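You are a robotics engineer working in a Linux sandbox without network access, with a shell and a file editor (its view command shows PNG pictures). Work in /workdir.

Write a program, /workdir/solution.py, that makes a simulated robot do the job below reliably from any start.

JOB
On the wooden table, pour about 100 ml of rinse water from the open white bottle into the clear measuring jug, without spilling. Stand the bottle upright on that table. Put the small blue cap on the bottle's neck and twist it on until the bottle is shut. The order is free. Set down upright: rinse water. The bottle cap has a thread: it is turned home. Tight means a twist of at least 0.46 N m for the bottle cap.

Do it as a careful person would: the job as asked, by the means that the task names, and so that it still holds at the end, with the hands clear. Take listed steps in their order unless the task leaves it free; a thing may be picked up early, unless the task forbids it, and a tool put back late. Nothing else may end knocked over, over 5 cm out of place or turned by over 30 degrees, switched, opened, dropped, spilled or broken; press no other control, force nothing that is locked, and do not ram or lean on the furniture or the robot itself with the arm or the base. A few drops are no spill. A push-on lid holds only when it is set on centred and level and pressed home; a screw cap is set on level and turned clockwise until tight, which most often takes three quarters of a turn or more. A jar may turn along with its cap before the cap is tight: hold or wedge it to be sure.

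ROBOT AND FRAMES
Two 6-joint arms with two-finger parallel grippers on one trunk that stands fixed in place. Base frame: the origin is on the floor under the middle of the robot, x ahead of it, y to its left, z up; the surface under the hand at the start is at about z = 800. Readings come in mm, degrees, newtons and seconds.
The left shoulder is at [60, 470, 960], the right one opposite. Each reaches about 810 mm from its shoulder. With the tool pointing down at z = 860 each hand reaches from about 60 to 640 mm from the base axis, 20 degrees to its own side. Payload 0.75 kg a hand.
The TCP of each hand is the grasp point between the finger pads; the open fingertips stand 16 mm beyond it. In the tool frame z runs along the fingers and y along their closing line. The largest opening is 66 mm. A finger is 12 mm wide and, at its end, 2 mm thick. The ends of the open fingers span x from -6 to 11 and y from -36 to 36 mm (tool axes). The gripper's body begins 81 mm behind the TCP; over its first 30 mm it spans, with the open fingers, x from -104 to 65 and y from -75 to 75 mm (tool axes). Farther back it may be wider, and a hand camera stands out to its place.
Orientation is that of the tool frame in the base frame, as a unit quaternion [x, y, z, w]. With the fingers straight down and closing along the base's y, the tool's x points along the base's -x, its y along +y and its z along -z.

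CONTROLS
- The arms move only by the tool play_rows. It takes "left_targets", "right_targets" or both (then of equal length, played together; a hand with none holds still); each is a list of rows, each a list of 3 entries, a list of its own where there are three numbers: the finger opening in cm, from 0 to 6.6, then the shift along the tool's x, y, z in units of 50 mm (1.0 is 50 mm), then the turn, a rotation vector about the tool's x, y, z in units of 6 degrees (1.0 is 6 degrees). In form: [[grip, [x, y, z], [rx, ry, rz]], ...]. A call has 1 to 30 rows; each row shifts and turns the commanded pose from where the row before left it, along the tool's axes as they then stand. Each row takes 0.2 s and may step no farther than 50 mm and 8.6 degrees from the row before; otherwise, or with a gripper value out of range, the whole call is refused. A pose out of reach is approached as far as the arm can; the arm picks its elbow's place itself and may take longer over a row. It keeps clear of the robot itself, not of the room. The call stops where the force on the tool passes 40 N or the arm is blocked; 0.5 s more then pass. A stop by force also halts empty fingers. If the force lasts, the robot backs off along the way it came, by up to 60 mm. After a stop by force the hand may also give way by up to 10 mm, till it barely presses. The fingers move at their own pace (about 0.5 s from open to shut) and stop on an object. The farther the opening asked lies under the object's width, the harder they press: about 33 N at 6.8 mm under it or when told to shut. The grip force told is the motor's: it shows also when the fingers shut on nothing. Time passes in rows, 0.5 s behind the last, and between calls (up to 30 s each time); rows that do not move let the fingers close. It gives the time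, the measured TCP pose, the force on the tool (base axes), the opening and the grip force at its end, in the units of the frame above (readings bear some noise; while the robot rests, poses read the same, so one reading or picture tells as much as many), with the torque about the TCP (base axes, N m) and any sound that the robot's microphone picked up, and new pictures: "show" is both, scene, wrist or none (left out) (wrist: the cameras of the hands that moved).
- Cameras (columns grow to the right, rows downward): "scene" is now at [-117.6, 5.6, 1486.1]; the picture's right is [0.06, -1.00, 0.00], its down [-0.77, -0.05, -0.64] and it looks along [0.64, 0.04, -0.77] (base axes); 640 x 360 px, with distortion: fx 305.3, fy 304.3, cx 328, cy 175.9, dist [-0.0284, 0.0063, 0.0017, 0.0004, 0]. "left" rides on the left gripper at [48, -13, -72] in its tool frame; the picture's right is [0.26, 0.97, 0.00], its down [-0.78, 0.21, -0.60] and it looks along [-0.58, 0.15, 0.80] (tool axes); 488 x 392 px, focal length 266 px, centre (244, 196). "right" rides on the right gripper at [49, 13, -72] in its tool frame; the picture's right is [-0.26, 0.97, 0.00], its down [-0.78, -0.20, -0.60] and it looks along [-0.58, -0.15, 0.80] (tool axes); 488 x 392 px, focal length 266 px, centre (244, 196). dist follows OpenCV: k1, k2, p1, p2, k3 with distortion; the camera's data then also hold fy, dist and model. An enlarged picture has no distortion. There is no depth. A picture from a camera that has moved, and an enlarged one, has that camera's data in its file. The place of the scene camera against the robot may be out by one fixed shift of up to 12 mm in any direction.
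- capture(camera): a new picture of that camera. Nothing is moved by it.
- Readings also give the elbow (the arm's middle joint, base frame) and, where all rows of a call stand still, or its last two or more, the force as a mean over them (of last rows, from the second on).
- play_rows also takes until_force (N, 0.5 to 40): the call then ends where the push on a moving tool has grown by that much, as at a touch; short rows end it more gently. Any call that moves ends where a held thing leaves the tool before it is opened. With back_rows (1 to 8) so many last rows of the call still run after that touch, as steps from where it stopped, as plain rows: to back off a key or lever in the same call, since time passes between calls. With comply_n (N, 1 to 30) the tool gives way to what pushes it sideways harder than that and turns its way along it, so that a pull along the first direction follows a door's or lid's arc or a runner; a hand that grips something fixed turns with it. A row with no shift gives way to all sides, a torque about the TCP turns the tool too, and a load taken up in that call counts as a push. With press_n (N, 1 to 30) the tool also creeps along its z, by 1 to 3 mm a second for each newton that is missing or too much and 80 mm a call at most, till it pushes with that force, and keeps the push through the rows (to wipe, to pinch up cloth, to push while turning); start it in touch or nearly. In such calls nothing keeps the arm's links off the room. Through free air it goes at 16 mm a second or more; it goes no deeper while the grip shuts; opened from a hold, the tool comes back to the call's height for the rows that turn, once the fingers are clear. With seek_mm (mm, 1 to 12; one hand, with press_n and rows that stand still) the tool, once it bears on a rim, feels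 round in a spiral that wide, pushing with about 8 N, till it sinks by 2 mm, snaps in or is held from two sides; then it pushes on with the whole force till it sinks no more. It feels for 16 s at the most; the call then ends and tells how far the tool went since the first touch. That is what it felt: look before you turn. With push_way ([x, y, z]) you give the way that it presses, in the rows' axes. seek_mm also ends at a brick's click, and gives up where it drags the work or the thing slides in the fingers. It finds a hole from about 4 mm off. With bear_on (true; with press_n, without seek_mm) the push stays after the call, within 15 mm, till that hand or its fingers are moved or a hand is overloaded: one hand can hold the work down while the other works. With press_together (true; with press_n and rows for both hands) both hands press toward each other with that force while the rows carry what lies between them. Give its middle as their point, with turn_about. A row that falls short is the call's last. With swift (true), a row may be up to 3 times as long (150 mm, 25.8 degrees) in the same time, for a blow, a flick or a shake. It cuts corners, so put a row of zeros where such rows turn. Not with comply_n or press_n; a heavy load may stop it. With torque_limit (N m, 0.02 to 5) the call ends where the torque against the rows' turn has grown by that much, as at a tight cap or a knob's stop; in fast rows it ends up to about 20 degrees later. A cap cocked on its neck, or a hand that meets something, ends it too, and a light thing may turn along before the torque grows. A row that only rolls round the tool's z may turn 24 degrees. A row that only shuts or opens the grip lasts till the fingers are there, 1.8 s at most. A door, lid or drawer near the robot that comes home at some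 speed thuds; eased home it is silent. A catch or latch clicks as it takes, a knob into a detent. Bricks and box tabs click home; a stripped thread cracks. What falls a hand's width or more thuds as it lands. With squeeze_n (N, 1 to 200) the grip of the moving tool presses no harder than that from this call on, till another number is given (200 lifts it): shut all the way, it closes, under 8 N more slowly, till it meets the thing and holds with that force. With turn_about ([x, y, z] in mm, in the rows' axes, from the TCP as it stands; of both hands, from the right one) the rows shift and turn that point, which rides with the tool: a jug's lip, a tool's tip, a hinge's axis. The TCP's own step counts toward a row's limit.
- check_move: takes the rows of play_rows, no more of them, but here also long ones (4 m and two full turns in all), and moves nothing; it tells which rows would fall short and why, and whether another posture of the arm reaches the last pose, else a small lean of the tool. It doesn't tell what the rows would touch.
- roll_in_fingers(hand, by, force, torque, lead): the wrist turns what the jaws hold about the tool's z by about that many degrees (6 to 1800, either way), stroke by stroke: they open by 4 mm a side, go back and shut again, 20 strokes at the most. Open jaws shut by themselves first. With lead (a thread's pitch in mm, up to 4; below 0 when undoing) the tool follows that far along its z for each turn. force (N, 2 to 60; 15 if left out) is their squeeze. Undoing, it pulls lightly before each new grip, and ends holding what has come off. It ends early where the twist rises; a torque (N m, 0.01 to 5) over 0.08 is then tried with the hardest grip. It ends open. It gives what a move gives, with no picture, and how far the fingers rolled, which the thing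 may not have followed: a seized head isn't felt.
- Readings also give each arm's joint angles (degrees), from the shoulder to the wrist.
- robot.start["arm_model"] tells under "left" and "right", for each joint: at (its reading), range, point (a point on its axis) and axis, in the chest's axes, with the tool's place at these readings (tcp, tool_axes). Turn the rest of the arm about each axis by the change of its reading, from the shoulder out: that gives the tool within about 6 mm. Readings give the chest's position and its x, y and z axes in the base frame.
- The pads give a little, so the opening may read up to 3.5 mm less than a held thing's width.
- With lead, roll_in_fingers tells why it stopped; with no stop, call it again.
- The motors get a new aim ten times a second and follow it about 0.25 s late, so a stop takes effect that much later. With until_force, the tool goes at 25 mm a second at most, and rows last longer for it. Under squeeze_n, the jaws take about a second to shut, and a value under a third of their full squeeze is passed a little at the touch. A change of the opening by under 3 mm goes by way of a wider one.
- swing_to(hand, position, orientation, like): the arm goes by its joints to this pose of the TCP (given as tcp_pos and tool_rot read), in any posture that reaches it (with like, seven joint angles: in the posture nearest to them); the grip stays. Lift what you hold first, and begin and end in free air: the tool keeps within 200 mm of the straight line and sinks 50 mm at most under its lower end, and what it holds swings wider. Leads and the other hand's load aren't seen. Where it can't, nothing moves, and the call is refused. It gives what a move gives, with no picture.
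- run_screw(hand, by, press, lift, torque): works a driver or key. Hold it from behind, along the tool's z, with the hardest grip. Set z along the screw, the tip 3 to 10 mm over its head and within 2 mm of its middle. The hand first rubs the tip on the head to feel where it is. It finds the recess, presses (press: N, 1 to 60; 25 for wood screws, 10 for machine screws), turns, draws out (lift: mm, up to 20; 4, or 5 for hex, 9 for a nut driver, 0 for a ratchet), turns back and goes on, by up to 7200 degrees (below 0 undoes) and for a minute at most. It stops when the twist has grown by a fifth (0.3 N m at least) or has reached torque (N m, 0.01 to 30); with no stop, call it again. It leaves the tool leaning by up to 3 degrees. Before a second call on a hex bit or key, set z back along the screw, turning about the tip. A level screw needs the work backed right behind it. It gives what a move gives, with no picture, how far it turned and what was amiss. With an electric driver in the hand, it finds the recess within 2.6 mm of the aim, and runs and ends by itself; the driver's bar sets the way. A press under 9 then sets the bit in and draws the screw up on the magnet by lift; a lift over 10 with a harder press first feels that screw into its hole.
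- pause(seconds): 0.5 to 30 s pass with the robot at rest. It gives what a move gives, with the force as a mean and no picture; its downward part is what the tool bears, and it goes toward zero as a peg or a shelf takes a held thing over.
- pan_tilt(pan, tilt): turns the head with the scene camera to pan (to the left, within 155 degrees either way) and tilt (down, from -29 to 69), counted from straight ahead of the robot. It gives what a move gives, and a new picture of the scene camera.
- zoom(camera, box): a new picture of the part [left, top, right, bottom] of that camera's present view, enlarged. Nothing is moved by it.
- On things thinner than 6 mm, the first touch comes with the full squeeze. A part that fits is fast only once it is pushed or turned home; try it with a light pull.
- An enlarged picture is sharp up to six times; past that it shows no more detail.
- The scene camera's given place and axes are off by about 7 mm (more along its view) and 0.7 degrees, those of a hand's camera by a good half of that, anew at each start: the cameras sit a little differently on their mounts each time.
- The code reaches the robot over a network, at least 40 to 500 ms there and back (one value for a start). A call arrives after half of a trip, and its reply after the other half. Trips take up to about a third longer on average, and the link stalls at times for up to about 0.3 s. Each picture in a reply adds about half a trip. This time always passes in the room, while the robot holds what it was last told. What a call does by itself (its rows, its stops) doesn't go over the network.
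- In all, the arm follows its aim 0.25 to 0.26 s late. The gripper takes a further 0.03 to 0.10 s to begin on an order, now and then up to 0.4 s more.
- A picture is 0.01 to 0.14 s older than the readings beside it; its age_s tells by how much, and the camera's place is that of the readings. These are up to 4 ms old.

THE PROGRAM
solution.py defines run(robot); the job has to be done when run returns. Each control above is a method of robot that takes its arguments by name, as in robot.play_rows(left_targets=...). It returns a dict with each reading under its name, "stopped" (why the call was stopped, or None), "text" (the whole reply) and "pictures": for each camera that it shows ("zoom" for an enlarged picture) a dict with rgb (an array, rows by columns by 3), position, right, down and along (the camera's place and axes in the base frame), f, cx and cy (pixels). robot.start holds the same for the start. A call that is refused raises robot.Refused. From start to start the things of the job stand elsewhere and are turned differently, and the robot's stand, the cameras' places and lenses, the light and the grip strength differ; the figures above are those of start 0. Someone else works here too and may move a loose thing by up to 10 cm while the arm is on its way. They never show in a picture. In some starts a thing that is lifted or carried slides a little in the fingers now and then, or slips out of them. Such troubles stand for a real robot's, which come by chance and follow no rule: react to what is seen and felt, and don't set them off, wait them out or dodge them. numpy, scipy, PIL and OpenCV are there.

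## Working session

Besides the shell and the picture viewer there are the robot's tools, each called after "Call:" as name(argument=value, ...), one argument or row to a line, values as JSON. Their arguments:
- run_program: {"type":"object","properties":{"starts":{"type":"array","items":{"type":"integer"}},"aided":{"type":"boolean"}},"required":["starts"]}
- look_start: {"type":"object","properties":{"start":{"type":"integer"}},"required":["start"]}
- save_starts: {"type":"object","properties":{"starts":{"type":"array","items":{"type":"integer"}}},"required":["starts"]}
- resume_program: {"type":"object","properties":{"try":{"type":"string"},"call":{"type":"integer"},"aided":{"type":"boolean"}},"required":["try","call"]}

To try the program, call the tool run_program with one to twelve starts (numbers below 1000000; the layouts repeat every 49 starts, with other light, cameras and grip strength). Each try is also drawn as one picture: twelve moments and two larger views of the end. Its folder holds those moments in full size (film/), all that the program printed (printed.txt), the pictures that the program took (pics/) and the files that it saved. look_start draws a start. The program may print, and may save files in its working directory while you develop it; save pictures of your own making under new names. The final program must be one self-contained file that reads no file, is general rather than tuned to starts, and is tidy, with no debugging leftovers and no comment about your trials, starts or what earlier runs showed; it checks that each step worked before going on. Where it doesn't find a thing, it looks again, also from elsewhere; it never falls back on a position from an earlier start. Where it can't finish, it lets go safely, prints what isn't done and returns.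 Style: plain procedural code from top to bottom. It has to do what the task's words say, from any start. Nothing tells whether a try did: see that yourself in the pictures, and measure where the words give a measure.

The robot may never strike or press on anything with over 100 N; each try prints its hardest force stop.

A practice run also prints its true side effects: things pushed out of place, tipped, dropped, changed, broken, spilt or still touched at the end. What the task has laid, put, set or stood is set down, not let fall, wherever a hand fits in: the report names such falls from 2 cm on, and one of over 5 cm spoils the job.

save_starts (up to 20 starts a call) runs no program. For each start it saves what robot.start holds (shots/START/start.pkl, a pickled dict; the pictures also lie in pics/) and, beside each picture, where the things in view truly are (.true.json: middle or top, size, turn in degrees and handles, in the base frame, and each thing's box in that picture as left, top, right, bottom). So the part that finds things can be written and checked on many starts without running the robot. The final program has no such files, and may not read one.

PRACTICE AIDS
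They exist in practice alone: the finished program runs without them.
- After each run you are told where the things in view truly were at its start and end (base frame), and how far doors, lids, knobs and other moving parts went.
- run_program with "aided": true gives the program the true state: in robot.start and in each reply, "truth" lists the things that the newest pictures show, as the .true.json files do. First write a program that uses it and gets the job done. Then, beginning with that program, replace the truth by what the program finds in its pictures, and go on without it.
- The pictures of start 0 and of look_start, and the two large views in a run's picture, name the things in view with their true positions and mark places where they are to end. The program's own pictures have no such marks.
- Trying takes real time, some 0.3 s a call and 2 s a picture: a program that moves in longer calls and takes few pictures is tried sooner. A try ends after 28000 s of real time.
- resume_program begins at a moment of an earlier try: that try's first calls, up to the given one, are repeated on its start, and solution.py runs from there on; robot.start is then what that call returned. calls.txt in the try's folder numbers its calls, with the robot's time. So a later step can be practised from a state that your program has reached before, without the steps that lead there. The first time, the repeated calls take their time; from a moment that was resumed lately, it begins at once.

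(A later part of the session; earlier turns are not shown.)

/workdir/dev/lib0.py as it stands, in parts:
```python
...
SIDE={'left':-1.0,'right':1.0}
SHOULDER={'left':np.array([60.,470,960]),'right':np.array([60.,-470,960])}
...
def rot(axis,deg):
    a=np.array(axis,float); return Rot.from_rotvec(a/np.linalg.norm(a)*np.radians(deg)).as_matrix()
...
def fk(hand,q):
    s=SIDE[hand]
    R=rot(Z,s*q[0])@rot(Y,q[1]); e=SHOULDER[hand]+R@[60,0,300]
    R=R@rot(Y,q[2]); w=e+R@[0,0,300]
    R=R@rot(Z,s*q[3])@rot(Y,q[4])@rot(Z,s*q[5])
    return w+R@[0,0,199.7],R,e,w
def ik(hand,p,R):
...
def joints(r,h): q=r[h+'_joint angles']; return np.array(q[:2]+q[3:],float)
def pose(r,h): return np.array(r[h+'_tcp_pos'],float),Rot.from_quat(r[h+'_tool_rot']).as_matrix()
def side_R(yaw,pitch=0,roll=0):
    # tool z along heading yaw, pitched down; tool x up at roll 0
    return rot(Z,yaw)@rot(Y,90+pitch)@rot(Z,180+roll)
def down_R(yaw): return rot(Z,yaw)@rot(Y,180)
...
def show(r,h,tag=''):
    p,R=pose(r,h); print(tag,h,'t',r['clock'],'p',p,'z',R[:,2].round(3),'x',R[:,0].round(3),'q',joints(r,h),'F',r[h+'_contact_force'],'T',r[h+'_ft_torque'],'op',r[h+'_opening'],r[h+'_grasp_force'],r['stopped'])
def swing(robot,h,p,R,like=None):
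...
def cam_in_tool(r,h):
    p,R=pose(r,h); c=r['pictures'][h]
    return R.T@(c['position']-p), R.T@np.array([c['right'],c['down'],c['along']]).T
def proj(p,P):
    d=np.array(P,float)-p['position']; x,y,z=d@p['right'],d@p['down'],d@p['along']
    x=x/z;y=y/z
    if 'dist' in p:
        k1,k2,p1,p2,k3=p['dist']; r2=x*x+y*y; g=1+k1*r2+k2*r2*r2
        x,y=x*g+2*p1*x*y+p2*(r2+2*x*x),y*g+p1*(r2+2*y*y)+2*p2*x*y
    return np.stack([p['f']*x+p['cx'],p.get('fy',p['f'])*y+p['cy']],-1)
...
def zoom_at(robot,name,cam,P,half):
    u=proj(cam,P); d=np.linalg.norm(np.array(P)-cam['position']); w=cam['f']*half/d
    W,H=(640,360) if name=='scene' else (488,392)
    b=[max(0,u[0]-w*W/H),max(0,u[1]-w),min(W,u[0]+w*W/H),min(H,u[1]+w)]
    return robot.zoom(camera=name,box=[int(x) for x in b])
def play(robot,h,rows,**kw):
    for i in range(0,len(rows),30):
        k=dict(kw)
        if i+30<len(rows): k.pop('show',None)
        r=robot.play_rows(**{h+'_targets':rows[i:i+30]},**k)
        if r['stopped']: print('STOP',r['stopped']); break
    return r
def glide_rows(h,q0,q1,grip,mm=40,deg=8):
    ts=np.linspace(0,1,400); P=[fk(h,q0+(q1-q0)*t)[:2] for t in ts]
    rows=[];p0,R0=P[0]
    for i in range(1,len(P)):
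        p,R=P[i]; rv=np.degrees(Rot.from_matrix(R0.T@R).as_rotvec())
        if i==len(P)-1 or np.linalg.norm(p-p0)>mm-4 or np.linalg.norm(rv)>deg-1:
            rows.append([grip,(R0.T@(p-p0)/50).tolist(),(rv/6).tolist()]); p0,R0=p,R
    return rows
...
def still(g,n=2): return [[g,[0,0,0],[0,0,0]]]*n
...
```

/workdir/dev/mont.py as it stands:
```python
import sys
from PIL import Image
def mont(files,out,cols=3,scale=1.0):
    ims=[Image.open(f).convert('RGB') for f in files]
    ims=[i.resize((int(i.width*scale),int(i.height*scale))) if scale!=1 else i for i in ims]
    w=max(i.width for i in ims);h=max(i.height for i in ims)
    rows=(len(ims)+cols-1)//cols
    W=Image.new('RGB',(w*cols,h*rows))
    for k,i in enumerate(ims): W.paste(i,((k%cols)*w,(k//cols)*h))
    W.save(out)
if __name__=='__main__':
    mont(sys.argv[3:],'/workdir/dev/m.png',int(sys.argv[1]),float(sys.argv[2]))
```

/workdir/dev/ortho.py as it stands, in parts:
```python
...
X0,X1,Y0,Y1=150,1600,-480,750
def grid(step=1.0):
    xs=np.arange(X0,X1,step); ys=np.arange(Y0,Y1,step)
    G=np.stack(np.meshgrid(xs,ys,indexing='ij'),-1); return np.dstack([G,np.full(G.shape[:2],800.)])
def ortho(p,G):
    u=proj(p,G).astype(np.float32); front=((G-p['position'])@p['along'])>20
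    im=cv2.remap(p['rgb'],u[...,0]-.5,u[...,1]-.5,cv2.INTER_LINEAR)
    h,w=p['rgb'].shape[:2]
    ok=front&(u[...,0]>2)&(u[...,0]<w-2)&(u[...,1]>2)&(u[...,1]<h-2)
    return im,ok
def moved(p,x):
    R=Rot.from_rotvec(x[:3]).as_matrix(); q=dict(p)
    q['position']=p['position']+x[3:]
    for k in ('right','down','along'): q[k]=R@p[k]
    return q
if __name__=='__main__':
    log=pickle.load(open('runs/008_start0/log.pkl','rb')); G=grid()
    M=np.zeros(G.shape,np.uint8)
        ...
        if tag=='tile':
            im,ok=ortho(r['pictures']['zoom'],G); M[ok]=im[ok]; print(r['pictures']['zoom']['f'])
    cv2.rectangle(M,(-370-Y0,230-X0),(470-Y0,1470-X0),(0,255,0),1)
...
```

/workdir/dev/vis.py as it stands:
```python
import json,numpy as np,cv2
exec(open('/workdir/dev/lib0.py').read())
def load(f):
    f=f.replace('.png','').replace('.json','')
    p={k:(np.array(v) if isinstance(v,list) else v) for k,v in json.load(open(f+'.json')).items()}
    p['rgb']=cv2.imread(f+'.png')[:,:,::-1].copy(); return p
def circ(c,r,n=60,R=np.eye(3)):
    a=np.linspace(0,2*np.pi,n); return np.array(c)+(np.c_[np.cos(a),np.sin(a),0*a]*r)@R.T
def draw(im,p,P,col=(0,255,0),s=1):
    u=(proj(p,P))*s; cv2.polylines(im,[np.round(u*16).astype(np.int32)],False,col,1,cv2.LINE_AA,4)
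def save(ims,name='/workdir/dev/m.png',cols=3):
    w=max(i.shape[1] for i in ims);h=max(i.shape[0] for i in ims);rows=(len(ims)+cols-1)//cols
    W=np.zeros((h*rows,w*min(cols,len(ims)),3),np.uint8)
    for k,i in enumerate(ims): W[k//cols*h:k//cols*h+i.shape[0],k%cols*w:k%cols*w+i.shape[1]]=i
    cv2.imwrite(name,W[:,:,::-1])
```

View /workdir/dev/m.png

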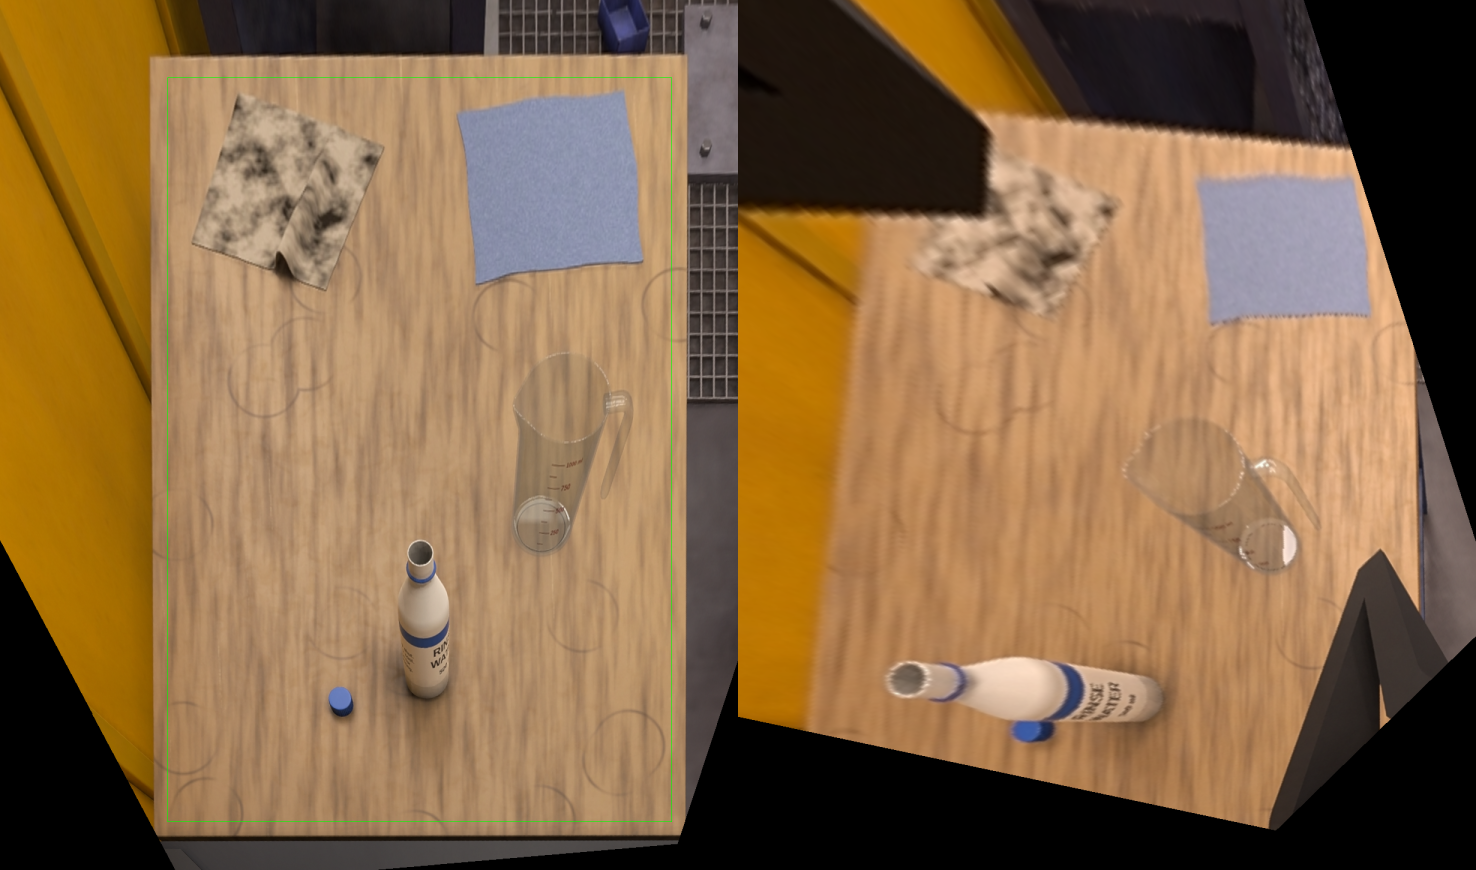

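```bash
cd /workdir; cat > dev/reg.py <<'E'
__n=__name__; __name__='x'; exec(open('/workdir/dev/ortho.py').read()); __name__=__n
import time
STEP=2.0
def woodmask(im):
    f=cv2.GaussianBlur(im.astype(np.float32),(0,0),1)+1
    a=np.log(f[...,0]/f[...,1]); b=np.log(f[...,1]/f[...,2])
    return (a>0.0)&(a<0.6)&(b>0.1)&(b<0.8)&(f[...,1]>50)
def grain(im,ok):
    g=np.log(im[...,1].astype(np.float32)+5); w=ok.astype(np.float32)
    bl=lambda s: cv2.GaussianBlur(g*w,(0,0),s)/(cv2.GaussianBlur(w,(0,0),s)+1e-4)
    return np.clip((bl(1.0)-bl(7))*w,-.12,.12)
def match(Mg,Mok,Wg,Wok,search,half=22,stride=18):
    out=[];H,W=Mg.shape
    for i in range(half,H-half,stride):
        for j in range(half,W-half,stride):
            if Wok[i-half:i+half,j-half:j+half].mean()<0.93: continue
            i0,j0=max(0,i-half-search),max(0,j-half-search)
            S=Mg[i0:i+half+search,j0:j+half+search]
            if Mok[i0:i+half+search,j0:j+half+search].mean()<0.2: continue
            c=cv2.matchTemplate(S,Wg[i-half:i+half,j-half:j+half],cv2.TM_CCOEFF_NORMED)
            a,b=np.unravel_index(c.argmax(),c.shape)
            if c[a,b]<0.45 or not(0<a<c.shape[0]-1 and 0<b<c.shape[1]-1): continue
            da=(c[a-1,b]-c[a+1,b])/(2*(c[a-1,b]+c[a+1,b]-2*c[a,b])); db=(c[a,b-1]-c[a,b+1])/(2*(c[a,b-1]+c[a,b+1]-2*c[a,b]))
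            out.append((i,j,i0+a+da+half,j0+b+db+half,c[a,b]))
    return np.array(out).reshape(-1,5)
def world(ij): return np.c_[X0+(ij[:,0]-.5)*STEP,Y0+(ij[:,1]-.5)*STEP,np.full(len(ij),800.)]
def register(p,Mg,Mok,G):
    q=p
    for it,(search,tol) in enumerate([(60,6),(20,3),(6,1.5),(4,1)]):
        pb=dict(q); pb['rgb']=cv2.GaussianBlur(p['rgb'],(0,0),.7)
        im,ok=ortho(pb,G); d=G-q['position']; rr=np.linalg.norm(d,axis=2)
        ok&=woodmask(im)&(rr*rr/np.abs(d[...,2])/q['f']<9)
        m=match(Mg,Mok,grain(im,ok),ok,search)
        if len(m)<6: return None,len(m),0,None
        U=proj(q,world(m[:,:2])); P=world(m[:,2:4])
        K=np.array([[q['f'],0,q['cx']],[0,q['f'],q['cy']],[0,0,1]])
        Hm,inl=cv2.findHomography(P[:,:2],U,cv2.RANSAC,tol)
        if Hm is None: return None,len(m),0,None
        inl=inl[:,0]>0
        s=least_squares(lambda x:np.r_[(proj(moved(q,x),P[inl])-U[inl]).ravel(),x[:3]*3,x[3:]/100],np.zeros(6),x_scale=[.01]*3+[5]*3)
        q=moved(q,s.x)
    return q,inl.sum(),np.sqrt(np.mean(s.fun**2)),(P[inl],U[inl])
def edges(M,G,T):
    # table edge points in an ortho picture
    g=M.astype(np.float32); f=cv2.GaussianBlur(g[...,0]-g[...,2]*0.0,(0,0),1); b=cv2.GaussianBlur(g[...,2],(0,0),1); pts=[]
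    for side,(ax,val,rng,img,sg) in enumerate([(0,T[0]-650,(T[1]-400,T[1]+400),f,1),(0,T[0]+650,(T[1]-400,T[1]+400),f,-1),(1,T[1]-440,(T[0]-600,T[0]+600),f,1),(1,T[1]+440,(T[0]-600,T[0]+600),b,-1)]):
        for t in np.arange(*rng,10):
            c=int(val-(X0,Y0)[ax]); k=int(t-(Y0,X0)[ax])
            line=img[c-30:c+30,k] if ax==0 else img[k,c-30:c+30]
            if len(line)<60: continue
            d=np.diff(line)*sg; a=d.argmax()
            if 0<a<len(d)-1:
                v=c-30+a+.5+(d[a-1]-d[a+1])/(2*(d[a-1]+d[a+1]-2*d[a]))+(X0,Y0)[ax]
                pts.append((side,)+((v,k+Y0) if ax==0 else (k+X0,v)))
    return np.array(pts)
def hit(p,U,z=800):
    d=np.outer((U[:,0]-p['cx'])/p['f'],p['right'])+np.outer((U[:,1]-p['cy'])/p['f'],p['down'])+p['along']
    return p['position']+d*((z-p['position'][2])/d[:,2])[:,None]
def build(log):
    tiles=[r['pictures']['zoom'] for t,r in log if t=='tile']; T=[t for k,r in log if k=='scene' for t in r['truth'] if 'top' in t][0]['top']
    def mk(x,step):
        G=grid(step); M=np.zeros(G.shape,np.uint8)
        for p in tiles:
            im,ok=ortho(moved(p,x),G); M[ok]=im[ok]
        return M,G
    M,G=mk(np.zeros(6),1); e=edges(M,G,T); U=proj(tiles[0],np.c_[e[:,1:],np.full(len(e),800)]); sd=e[:,0].astype(int)
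    def res(x):
        P=hit(moved(tiles[0],x[:6]),U); v=np.array([T[0]-x[6],T[0]+x[6],T[1]-x[7],T[1]+x[7]])
        return np.r_[P[np.arange(len(P)),sd//2]-v[sd],x[3:6]/7,x[:3]/.012,(x[6]-650)*W_,(x[7]-440)*W_]
    for W_ in (0,3):
        s=least_squares(res,np.r_[np.zeros(6),650,440],loss='soft_l1',f_scale=.5); print('scene fix',np.degrees(s.x[:3]).round(2),s.x[3:].round(1),np.median(abs(s.fun)))
    M,G=mk(s.x[:6],1); M=cv2.GaussianBlur(M,(0,0),.8)[::2,::2]; G=grid(2)
    ok=woodmask(M)&(abs(G[...,0]-T[0])<645)&(abs(G[...,1]-T[1])<435)
    return grain(M,ok),ok,G
if __name__=='__main__':
    import sys
    log=pickle.load(open(sys.argv[1]+'/log.pkl','rb')); Mg,Mok,G=build(log); out=[]
    for tag,r in log:
        for h in SIDE:
            if tag in (h,'start'):
                p=r['pictures'][h]; t0=time.time(); q,n,e,pu=register(p,Mg,Mok,G)
                if q is None: print(h,'fail',n); continue
                A=lambda c:np.array([c['right'],c['down'],c['along']]).T
                dR=A(q)@np.linalg.inv(A(p)); t,R=pose(r,h); tt=q['position']+dR@(t-p['position'])
                print(h,joints(r,h).round(),n,round(e,2),'dtcp',(tt-t).round(),'drot',np.degrees(Rot.from_matrix(dR).as_rotvec()).round(1))
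                out.append(dict(h=h,q=joints(r,h),t=t,R=R,p={k:v for k,v in p.items() if k!='rgb'},true={k:v for k,v in q.items() if k!='rgb'},n=n,e=e,pu=pu,F=r[h+'_contact_force'],T=r[h+'_ft_torque']))
    pickle.dump(out,open(sys.argv[1]+'/reg.pkl','wb'))
E
time python3 dev/reg.py runs/008_start0
```

```text
scene fix [ 0.02  0.06 -0.02] [ 948.5   41.3 -685.1    8.9    6.1] 0.02034146477701171
scene fix [ 0.07  0.36 -0.07] [ 4.000e-01 -9.000e-01  6.600e+00  6.453e+02  4.459e+02] 0.1369727723333085
left [ 60.  12.  57.   0. 112.  59.] 264 0.16 dtcp [14.  6. -4.] drot [ 0.4  0.8 -1.6]
right [ 60.  14.  54.   0. 113.  60.] 176 0.23 dtcp [12. 10. -4.] drot [-2.1 -7.  -4.8]
right [ 33.  25.  48.  18. 107.  35.] 150 0.22 dtcp [ 11.   7. -10.] drot [-5.7 -4.4 -4.5]
right [ 50.  36.  30.   2. 107. -45.] 88 0.29 dtcp [ 6. 15. -4.] drot [-2.6 -6.1 -5. ]
right [ 16.  20.  50.  -6.  99. -76.] 167 0.3 dtcp [ 4. 11.  2.] drot [-5.5 -4.8 -4.1]
right [  10.  -20.   99.   -3.   48. -118.] 182 0.33 dtcp [-2. 15.  0.] drot [-3.4 -3.7 -1.5]
right [  26.  -15.  102.   30.   42. -158.] 128 0.3 dtcp [-7. 11. -9.] drot [-3.2 -2.7 -1.3]
right [  36.    3.   79.    9.   43. -151.] 167 0.26 dtcp [-8. 14. -6.] drot [-2.  -3.8 -1.3]
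right [  62.   -2.   87.  -25.   60. -151.] 115 0.3 dtcp [-4. 12.  3.] drot [ 0.6 -6.  -0.5]
right [  53.   -0.   93.  -49.   45. -103.] 207 0.29 dtcp [-10.  24.   5.] drot [ 0.1 -5.8  2.1]
right [  47.   20.   70.  -37.   31. -133.] 218 0.2 dtcp [-16.  23.   1.] drot [-0.5 -4.7  1.8]
right [  40.    9.   92.  -54.   16. -170.] 232 0.24 dtcp [-15.  25.  -0.] drot [-1.3 -3.5  3.8]
right [  51.   -4.  110.  -65.  -12. -148.] 127 0.26 dtcp [-25.  19. -15.] drot [-2.5 -1.6  5.3]
right [  36.   -8.  107.  -82.   -7. -108.] 162 0.2 dtcp [-20.  26. -13.] drot [-2.6 -1.6  4.6]
right [32. -2. 92. 43. 48. 32.] 203 0.22 dtcp [  1.   7. -13.] drot [-4.3 -2.2 -1.3]
right [27. -0. 97. 48. 24. 80.] 235 0.23 dtcp [ -6.  12. -10.] drot [-3.4 -2.   0.3]
right [29. 12. 94. 51.  1. 83.] 186 0.22 dtcp [-12.  18.  -6.] drot [-2.3 -2.9  2.2]
right [ 36.  -0. 104.  61.  19. 113.] 160 0.25 dtcp [-11.  13. -13.] drot [-3.  -2.4  1. ]
right [ 27. -18. 124.  57.   1. 122.] 209 0.24 dtcp [-8. 17. -9.] drot [-2.3 -2.9  1.9]
right [ 46. -11. 105.   2.  32. 116.] 189 0.21 dtcp [-2. 10. -1.] drot [-1.4 -4.1  0.5]
right [ 49. -12.  93.  28.  57. 113.] 217 0.22 dtcp [  4.   5. -14.] drot [-2.7 -3.4 -2.3]
right [50. 24. 57. 32. 46. 76.] 259 0.19 dtcp [ -1.  10. -12.] drot [-2.6 -2.9 -1.8]
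right [ 14.  23.  69.  63.  66. 106.] 118 0.33 dtcp [ -8.  12. -26.] drot [-6.2  0.7 -1. ]
right [ 66.   5.  98.  74. -17.  52.] 209 0.19 dtcp [-15.  12.  -2.] drot [-0.1 -3.9  1.7]
left [ 42.  18.  58.  -3. 102.  29.] 238 0.18 dtcp [13.  2. -4.] drot [ 0.3  1.  -1.5]
left [ 36.  32.  30.  38. 105.  48.] 177 0.2 dtcp [10.  2. -9.] drot [-0.1 -0.4 -1.9]
left [ 40.  32.  24.  36. 114.  68.] 169 0.22 dtcp [ 11.   5. -10.] drot [-0.1 -0.3 -1.9]
left [16. 45. 24. 58. 91. 91.] 131 0.2 dtcp [  2.   3. -13.] drot [ 0.1 -1.1 -1.7]
left [53. 14. 76. 42. 57. 64.] 122 0.26 dtcp [ 9.  3. -9.] drot [-0.2 -0.7 -1.6]
left [54.  6. 92. 32. 22. 78.] 183 0.19 dtcp [ 10.   3. -10.] drot [ 0.6 -0.7 -1.3]
left [ 36.   4.  93.   3.  24. 116.] 231 0.16 dtcp [  8.   6. -12.] drot [ 1.3 -0.  -0.7]
left [ 44.  -4. 105.   6.   2. 133.] 257 0.18 dtcp [  8.   0. -13.] drot [ 1.4 -0.3 -0.3]
left [45. 11. 72.  2. 54. 93.] 235 0.15 dtcp [10.  8. -9.] drot [ 1.  -0.1 -1.2]
left [ 32.  21.  54.  12.  48. 151.] 170 0.27 dtcp [  2.   3. -15.] drot [ 1.3 -0.1 -0.9]
left [ 19.  21.  58.  16.  55. 152.] 149 0.23 dtcp [ -1.   1. -14.] drot [ 1.2  0.1 -1.2]
left [  24.   28.   48.    7.   67. -120.] 115 0.28 dtcp [-2. -7. -7.] drot [ 1.1  0.5 -1.3]
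left [  23.   35.   28.  -21.   68. -134.] 220 0.2 dtcp [  1.  -5. -13.] drot [ 1.4  1.2 -0.3]
left [  44.   42.   14.  -41.  114. -149.] 103 0.24 dtcp [ -4.   2. -12.] drot [ 0.7  1.7 -0.4]
left [ 53.   0.  86. -32.  88. -76.] 150 0.22 dtcp [ 3. -4. -9.] drot [ 1.2  1.3 -0.5]
left [ 58.   2.  74. -18. 112. -46.] 163 0.2 dtcp [ 6. -5. -6.] drot [ 0.8  1.5 -1. ]
left [  59.   -1.  103.  -78.   29. -120.] 174 0.21 dtcp [ 11.   5. -11.] drot [ 1.1 -0.9  1.2]
left [ 37.  -4. 103. -98.   8. -70.] 156 0.28 dtcp [ 9. -1. -9.] drot [ 1.  -1.1  1.4]
left [  35.   -9.  114.  -95.  -16. -150.] 253 0.17 dtcp [17.  5. -7.] drot [ 0.6 -1.7  1.1]
left [  47.   28.   69.  -95.    3. -125.] 188 0.25 dtcp [15.  7. -9.] drot [ 0.5 -1.5  1.3]
left [  19.   15.   68.   16.   39. -158.] 164 0.28 dtcp [ -1.  -7. -11.] drot [ 1.4  0.4 -1. ]
left [ 50. -14. 123.  70.  -9.  48.] 226 0.17 dtcp [10.  0. -8.] drot [ 0.7 -0.5 -1.4]
real	2m21.346s
user	2m19.927s
sys	0m2.317s
```

```bash
cd /workdir; cat > dev/fit.py <<'E'
__n=__name__; __name__='x'; exec(open('/workdir/dev/reg.py').read()); __name__=__n
import sys
D=pickle.load(open(sys.argv[1]+'/reg.pkl','rb')); log=pickle.load(open(sys.argv[1]+'/log.pkl','rb'))
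CT={h:cam_in_tool(log[0][1],h) for h in SIDE}
sc=[r for t,r in log if t=='tile'][0]['pictures']['zoom']
def frames(h,q):
    s=SIDE[h]; o=SHOULDER[h]
    R1=rot(Z,s*q[0]); R2=R1@rot(Y,q[1]); e=o+R2@[60,0,300]; R3=R2@rot(Y,q[2]); w=e+R3@[0,0,300]; R4=R3@rot(Z,s*q[3]); R5=R4@rot(Y,q[4]); R6=R5@rot(Z,s*q[5])
    return [(o,s*Z),(o,R1[:,1]),(e,R2[:,1]),(w,s*R3[:,2]),(w,R4[:,1]),(w,s*R5[:,2])],e,w,R6
def torques(h,q):
    F,e,w,R=frames(h,q); o=SHOULDER[h]
    masses=[(1,(o+e)/2,1.2),(2,(e+w)/2,1.0),(3,w,.5),(5,w+R[:,2]*90,.7)]
    return np.array([sum(np.cross(c-F[j][0],[0,0,-9.81e-3*m])@F[j][1] for k,c,m in masses if k>=j) for j in range(6)])
for d in D: d['tau']=torques(d['h'],d['q']); d['pu']=(d['pu'][0][::6],d['pu'][1][::6]); d['us']=proj(sc,d['pu'][0])
def unpack(x,spec):
    o={};i=0
    for k,n,s in spec: o[k]=x[i:i+n]*s;i+=n
    return o
def camera(d,P):
    h=d['h']; g=lambda k,n:P.get(k+h,np.zeros(n))
    dq=g('dq',6)+g('k',6)*d['tau']+g('b',6)*np.tanh(d['tau']/.1)+g('sc',6)*d['q']/100
    p0,R0=fk(h,d['q'])[:2]; p,R=fk(h,d['q']+dq)[:2]
    dR=R@R0.T; p=d['t']+p-p0; R=dR@d['R']
    b=g('base',6); Rb=Rot.from_rotvec(np.radians(b[:3])).as_matrix(); p=SHOULDER[h]+Rb@(p-SHOULDER[h])+b[3:]; R=Rb@R
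    m=g('mount',6); A=R@Rot.from_rotvec(np.radians(m[:3])).as_matrix()@CT[h][1]
    return dict(d['p'],position=p+R@(CT[h][0]+m[3:]),right=A[:,0],down=A[:,1],along=A[:,2])
def fit(spec):
    def res(x):
        P=unpack(x,spec); s=moved(sc,np.r_[np.radians(P['scene'][:3]),P['scene'][3:]])
        return np.concatenate([(proj(camera(d,P),hit(s,d['us']))-d['pu'][1]).ravel() for d in D]+[x*.5])
    s=least_squares(res,np.zeros(sum(n for k,n,_ in spec)),max_nfev=12); P=unpack(s.x,spec)
    print('rms',np.sqrt(np.mean(s.fun**2)).round(2))
    for k,v in P.items(): print('  ',k,v.round(2))
    return P
base=[('scene',6,np.array([1,1,1,7,7,7]))]
def per(k,s): return [(k+h,6,np.array(s)) for h in SIDE]
if __name__=='__main__':
  m=per('mount',[1,1,1,8,8,8]); dq=per('dq',[3]*6); k=per('k',[.3,.3,.3,1,1,1])
  fit(base+m+dq); fit(base+m+dq+k); fit(base+m+dq+k+per('base',[1,1,1,10,10,10]));  fit(base+m+dq+k+per('base',[1,1,1,10,10,10])+per('b',[.3]*6)+per('sc',[.5]*6))
E
time python3 dev/fit.py runs/008_start0
```

```text
real	0m0.961s
user	0m0.837s
sys	0m0.230s
```

```bash
cd /workdir/dev; sed -i '1s/.*/from ortho import */' reg.py; sed -i '1s/.*/from reg import */' fit.py; sed -i '1s/.*/from vis import */' ortho.py; cd ..; export OMP_NUM_THREADS=1; time python3 dev/fit.py runs/008_start0
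```

```text
rms 0.62
   scene [ 0.07  0.17  0.5  -5.19 -5.32  9.3 ]
   mountleft [ 0.29 -0.06  0.21 -8.67  1.82  2.75]
   mountright [ 0.25  0.02  2.72 -5.99  0.05 -0.92]
   dqleft [-0.44  0.36 -0.67  0.24  1.35 -1.22]
   dqright [ 2.74  0.53 -0.43 -7.09 -1.82  1.45]
rms 0.61
   scene [ 0.07  0.14  0.46 -5.2  -5.51  9.05]
   mountleft [ 0.3  -0.06  0.18 -8.68  1.79  2.8 ]
   mountright [ 0.25  0.01  2.15 -5.82 -0.4  -1.33]
   dqleft [-0.4   0.64 -0.88  0.21  1.37 -1.24]
   dqright [ 2.69  0.6  -0.36 -7.09 -1.78  2.02]
   kleft [ 0.   -0.02  0.01 -0.01 -0.03 -0.  ]
   kright [-0.   -0.   -0.02 -0.04 -0.15  0.  ]
rms 0.52
   scene [ 0.03  0.06 -0.3  -2.2  -1.89  5.04]
   mountleft [ 0.33 -0.06 -0.63 -9.27  2.47  3.24]
   mountright [ 0.31  0.03  2.1  -5.99  0.48 -2.64]
   dqleft [ 0.46  0.12 -0.6   0.07  1.38 -2.21]
   dqright [ 0.86 -0.14  0.56 -7.02 -1.74  2.16]
   kleft [ 0.   -0.01  0.02  0.04 -0.15 -0.  ]
   kright [ 0.    0.02 -0.11 -0.13 -0.23 -0.  ]
   baseleft [-0.1   0.33  0.14  8.09 -1.34 -0.16]
   baseright [-0.4  -0.28  0.99 -3.6   5.2  -4.43]
rms 0.48
   scene [ 0.01  0.07 -0.25 -1.93 -1.    7.01]
   mountleft [ 0.35 -0.07 -0.53 -9.15  2.6   3.13]
   mountright [ 0.26  0.12  2.26 -6.75  0.3   0.13]
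   dqleft [ 0.52 -0.33 -0.23  0.06  1.38 -2.09]
   dqright [ 1.08  0.24  0.71 -6.97 -1.77  2.02]
   kleft [-0.    0.07 -0.15 -0.19  0.02 -0.  ]
   kright [ 0.    0.08 -0.23  0.78 -0.09 -0.  ]
   baseleft [-0.1   0.37  0.26  8.82  0.36  1.  ]
   baseright [-0.32 -0.45  1.04 -4.88  1.67  0.82]
   bleft [-0.   -0.   -0.    0.04 -0.07  0.  ]
   bright [-0.    0.    0.01 -0.16  0.02 -0.  ]
   scleft [ 0.05 -0.69  0.37 -0.02  0.07  0.05]
   scright [-0.44 -1.05  0.13  0.07 -0.3  -0.08]
real	0m30.202s
user	0m29.979s
sys	0m0.208s
```

```bash
cd /workdir; cat > dev/t1.py <<'E'
from vis import *
ims=[]
for s in range(6):
  d=pickle.load(open(f'/workdir/shots/{s}/start.pkl','rb'))
  for h in SIDE:
    p=d['pictures'][h]; t,R=pose(d,h); im=cv2.resize(p['rgb'],None,fx=1.5,fy=1.5,interpolation=cv2.INTER_CUBIC)
    im=(255*(im/255.)**.6).astype(np.uint8)
    for sg in (-1,1):
        draw(im,p,[t+R@[x,sg*33,z] for x,z in [(6,-10),(6,16),(-6,16),(-6,-10)]],s=1.5)
    ims.append(im[90:330,150:600])
    print(s,h,cam_in_tool(d,h)[0].round(1))
save(ims,cols=4)
E
python3 dev/t1.py
```

```text
0 left [ 49.2 -13.4 -72.6]
0 right [ 48.7  13.7 -73. ]
1 left [ 48.8 -13.7 -72.7]
1 right [ 49.8  13.5 -73. ]
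2 left [ 48.  -13.6 -72.7]
2 right [ 49.9  12.2 -73.1]
3 left [ 47.8 -13.4 -72.5]
3 right [ 49.7  11.8 -73.2]
4 left [ 48.5 -12.1 -72.5]
4 right [ 46.9  13.1 -73.2]
5 left [ 47.9 -12.1 -72.4]
5 right [ 46.8  12.2 -73. ]
```

View /workdir/dev/m.png

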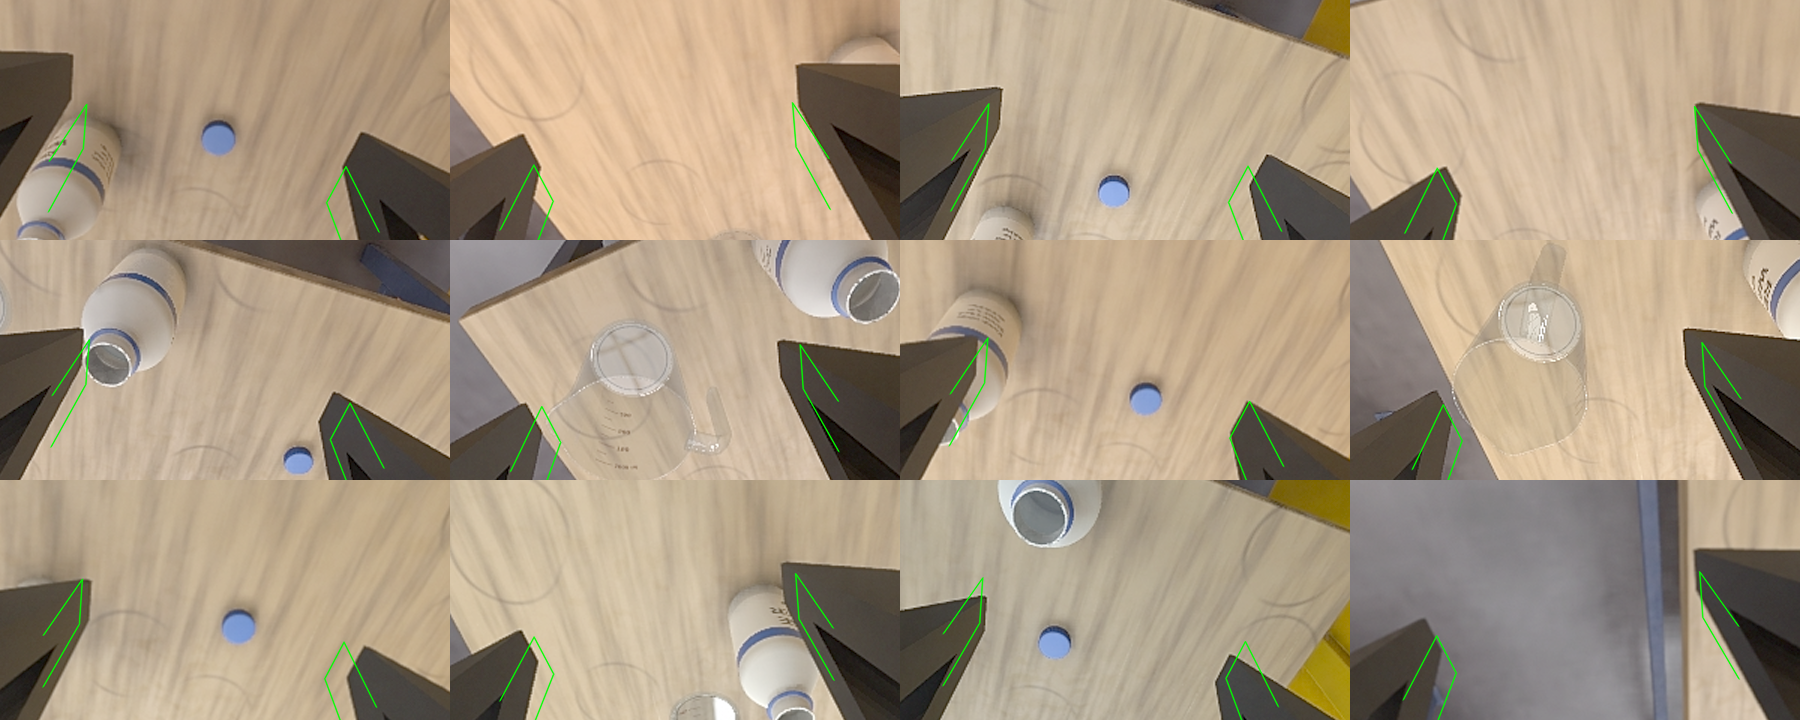

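```bash
cd /workdir; cat > dev/lib1.py <<'E'
DQ={'left':np.array([-0.44,0.36,-0.67,0.24,1.35,-1.22+.2]),'right':np.array([2.74,0.53,-0.43,-7.09,-1.82,1.45+2.72])}
MT={'left':[0.29,-0.06,0.01,-8.67,1.82,2.75],'right':[0.25,0.02,0,-5.99,0.05,-0.92]}
ST={}
def init(robot):
    r=robot.start; ST['r']=r; ST['grip']={h:6.6 for h in SIDE}
    CT={'left':(np.array([49.209,-13.362,-72.587]),np.array([[0.25706771,-0.77602632,-0.57591037],[0.96642222,0.20522438,0.15482362],[-0.00206353,-0.59645211,0.80269804]])),
        'right':(np.array([48.657,13.711,-73.025]),np.array([[-.255267,-.777055,-.575336],[.966824,-.205599,-.1513],[-.00077,-.594817,.803853]]))}
    ST['CT']={}
    for h,z in (('left',.2),('right',2.72)):
        m=np.array(MT[h]); ST['CT'][h]=(rot(Z,-z*SIDE[h])@(CT[h][0]+m[3:]),Rot.from_rotvec(np.radians(m[:3])).as_matrix()@CT[h][1])
def Q(h): return joints(ST['r'],h)+DQ[h]
def tpose(h): return fk(h,Q(h))[:2]
def tcam(h):
    p,R=tpose(h); M=R@ST['CT'][h][1]
    return dict(position=p+R@ST['CT'][h][0],right=M[:,0],down=M[:,1],along=M[:,2],f=265.8,cx=244.,cy=196.)
def near(h,p,R,q):
    s=ik(h,np.array(p,float),R); assert s,('no ik',p); return min(s,key=lambda a:np.abs(a-q).sum())
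def jrows(h,qs,grip):
    rows=[];p0,R0=fk(h,qs[0]-DQ[h])[:2]
    for q in qs[1:]:
        p,R=fk(h,q-DQ[h])[:2]
        rows.append([grip,(R0.T@(p-p0)/50).tolist(),(np.degrees(Rot.from_matrix(R0.T@R).as_rotvec())/6).tolist()]); p0,R0=p,R
    return rows
def doplay(robot,h,rows,**kw):
    ST['r']=play(robot,h,rows,**kw); return ST['r']
def tline(robot,h,p,R=None,mm=25,deg=5,hold=2,about=None,**kw):
    p0,R0=tpose(h); R=R0 if R is None else R; p=np.array(p,float)
    a=np.zeros(3) if about is None else np.array(about)
    rv=Rot.from_matrix(R0.T@R).as_rotvec(); n=int(max(1,np.ceil(np.linalg.norm(p-p0)/mm),np.ceil(np.degrees(np.linalg.norm(rv))/deg)))
    qs=[Q(h)]
    for i in range(1,n+1):
        Ri=R0@Rot.from_rotvec(rv*i/n).as_matrix(); qs.append(near(h,p0+R0@a+(p+R@a-p0-R0@a)*i/n-Ri@a,Ri,qs[-1]))
    g=ST['grip'][h]
    return doplay(robot,h,jrows(h,qs,g)+still(g,hold),**kw)
def tglide(robot,h,p,R,flip=False,**kw):
    s=sorted(ik(h,np.array(p,float),R),key=lambda q:abs(q[3])); q=s[-1] if flip else s[0]; g=ST['grip'][h]
    return doplay(robot,h,glide_rows(h,Q(h)-DQ[h],q-DQ[h],g)+still(g),**kw)
def err(h,p,R):
    p0,R0=tpose(h); return p-p0,np.degrees(Rot.from_matrix(R@R0.T).as_rotvec())
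def settle(robot,h,p,R,tol=1.0,n=5,v=True):
    for i in range(n):
        e,a=err(h,p,R)
        if v: print('  settle',h,e.round(1),a.round(1))
        if np.linalg.norm(e)<tol and np.linalg.norm(a)<tol*.7: break
        tline(robot,h,p,R,hold=1)
def grip(robot,h,g,**kw):
    ST['grip'][h]=g; return doplay(robot,h,still(g,4),**kw)
def tshow(h,tag=''):
    r=ST['r'];p,R=tpose(h); print(tag,h,'t',r['clock'],'p',p.round(1),'z',R[:,2].round(3),'x',R[:,0].round(3),'q',Q(h).round(1),'F',r[h+'_contact_force'],'T',r[h+'_ft_torque'],'op',r[h+'_opening'],r[h+'_grasp_force'],r['stopped'], [k for k in r if 'sound' in k or 'heard' in k])
def place(h,R,P,dist): return P-R@ST['CT'][h][1][:,2]*dist-R@ST['CT'][h][0]
LOG=[]
def tzoom(robot,h,P,half,tag=''):
    c=tcam(h) if h!='scene' else robot.start['pictures']['scene'] if 'scene' not in ST else ST['scene']
    r=zoom_at(robot,h,c,P,half); p=dict(r['pictures']['zoom'])
    if h!='scene': p.update({k:c[k] for k in ('position','right','down','along')})
    LOG.append((tag,p,{k:v for k,v in ST['r'].items() if k!='pictures'},r.get('truth'))); return p
def thing(name,r=None): return [t for t in (r or ST['r'])['truth'] if name in t['name']][0]
def dump(): pickle.dump(LOG,open('log.pkl','wb'))
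E
cat > dev/e4.py <<'E'
def run(robot):
    init(robot)
    B=np.array([464.,37,800])
    tglide(robot,'left',[300,400,1160],down_R(0))
    R=side_R(66,-20); p=place('right',R,B+[0,0,125],240)
    tglide(robot,'right',p+[0,0,120],R); tline(robot,'right',p,R); settle(robot,'right',p,R)
    tzoom(robot,'right',B+[0,0,94],115,'b')
    tzoom(robot,'right',B+[0,0,160],40,'b')
    R=side_R(66,0); p=B+[0,0,180]-R[:,2]*90
    tline(robot,'right',p,R); settle(robot,'right',p,R)
    Rl=side_R(-55,-10); pl=place('left',Rl,p-R[:,2]*10,300); print(pl)
    tglide(robot,'left',pl+[0,0,100],Rl); tline(robot,'left',pl,Rl)
    tzoom(robot,'left',p-R[:,2]*50,130,'f')
    R=side_R(66,0); p=B+[0,0,180]-R[:,2]*0
    tline(robot,'right',p,R,mm=15); settle(robot,'right',p,R)
    tzoom(robot,'left',p-R[:,2]*20,60,'f')
    grip(robot,'right',0,show='wrist'); tshow('right')
    tzoom(robot,'left',p-R[:,2]*20,60,'f')
    print(ST['r']['truth'][0])
    dump()
E
cat dev/lib0.py dev/lib1.py dev/e4.py > solution.py; python3 -c "
exec(open('solution.py').read())
class Rb: start=None
init(Rb)
B=np.array([464.,37,800]);R=side_R(66,0); p=B+[0,0,180]-R[:,2]*90
for y in (-55,-65,-75):
  Rl=side_R(y,-10); pl=place('left',Rl,p-R[:,2]*10,300); print(pl,ik('left',pl,Rl),ik('left',pl+[0,0,100],Rl))
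"
```

```text
[ 341.21448317  121.83749162 1080.74411033] [array([ 48.00353576,  -3.00254881, 139.24018445, 171.73739966,
        56.58649517,   5.79291801]), array([  48.00353576,   -3.00254881,  139.24018445,   -8.26260034,
        -56.58649517, -174.20708199])] [array([ 48.00353576, -15.75361968, 129.11420379, 167.63076546,
        34.0556267 ,  11.51854841]), array([  48.00353576,  -15.75361968,  129.11420379,  -12.36923454,
        -34.0556267 , -168.48145159])]
[ 373.05737292  133.41931223 1080.74411033] [array([ 34.55165812,   1.39834974, 133.66863278, 145.40886419,
        61.53038441,  24.02605839]), array([  34.55165812,    1.39834974,  133.66863278,  -34.59113581,
        -61.53038441, -155.97394161])] [array([ 34.55165812, -10.5298159 , 124.07595811, 134.95910865,
        44.85198643,  41.20093566]), array([  34.55165812,  -10.5298159 ,  124.07595811,  -45.04089135,
        -44.85198643, -138.79906434])]
[ 406.42765968  139.29571918 1080.74411033] [array([ 25.46530403,   8.74478596, 123.4056961 , 126.65962904,
        69.06504358,  37.15052819]), array([  25.46530403,    8.74478596,  123.4056961 ,  -53.34037096,
        -69.06504358, -142.84947181])] [array([ 25.46530403,  -1.80410497, 114.48378774, 118.49116565,
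        58.48295686,  55.4306738 ]), array([  25.46530403,   -1.80410497,  114.48378774,  -61.50883435,
        -58.48295686, -124.5693262 ])]
```

```bash
cd /workdir; sed -i 's/side_R(-55,-10)/side_R(-65,-15)/' dev/e4.py; cat dev/lib0.py dev/lib1.py dev/e4.py > solution.py
```

```text
(no output)
```

Call:
run_program(
  starts=[0],
  aided=true,
)

```text
start 0: the program ran to its end; ended at 39 s after 22 calls; force stops 0; side effects: water bottle is still touched; picture: runs/009_start0/film.png
truly, at the start (base frame, mm): rinse water bottle middle [464.0, 37.0, 894.0], turned -25.0 degrees; measuring jug middle [719.0, -169.0, 872.0], turned -81.0 degrees; ring stand top [850.0, 50.0, 800.0], turned -90.0 degrees; bottle cap middle [420.0, 180.0, 808.0], turned -90.0 degrees
truly, at the end (base frame, mm): rinse water bottle middle [463.0, 37.0, 894.0], turned -25.0 degrees; measuring jug middle [719.0, -169.0, 872.0], turned -81.0 degrees; ring stand top [850.0, 50.0, 800.0], turned -90.0 degrees; bottle cap middle [420.0, 180.0, 808.0], turned -90.0 degrees
  settle right [ 1.4  0.8 -8.1] [-0.5  0.5 -0. ]
  settle right [-0.1 -0.1 -0.4] [-0.1 -0.  -0. ]
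  settle right [ 0.8  0.1 22.5] [ 1.3 -1.   0.2]
  settle right [-0.1 -0.9 -0.5] [ 0.1 -0.1 -0.2]
[ 369.65445238  140.71689888 1063.67691769]
  settle right [  0.    2.3 -17.4] [-0.9  1.3  0.2]
  settle right [-0.1 -1.   2.3] [ 0.1 -0.4 -0.2]
  settle right [-0.6 -0.8  2.1] [-0.1 -0.  -0.1]
  settle right [-0.6 -0.8  2.1] [-0.1 -0.  -0.1]
  settle right [-0.8  1.   5.1] [ 0.1 -0.4  0.3]
 right t 38.6 p [464.3  35.9 973.5] z [ 0.407  0.913 -0.015] x [0.008 0.013 1.   ] q [  45.    36.1   93.3  -31.6  -43.  -156. ] F [7.3, 5.5, -1.2] T [0.33, -0.13, 0.11] op 30.3 32.8 None []
{'name': 'rinse water bottle', 'centre': [463.0, 37.0, 894.0], 'size': [72.0, 72.0, 188.0], 'yaw': -25.0, 'tilt': 0, 'foot_top_z': [800.0, 988.0]}
```

```bash
cd /workdir; d=$(ls -d runs/* | tail -1); python3 dev/mont.py 3 1.2 $(ls $d/pics/*.png | grep -v /000)
```

```text
(no output)
```

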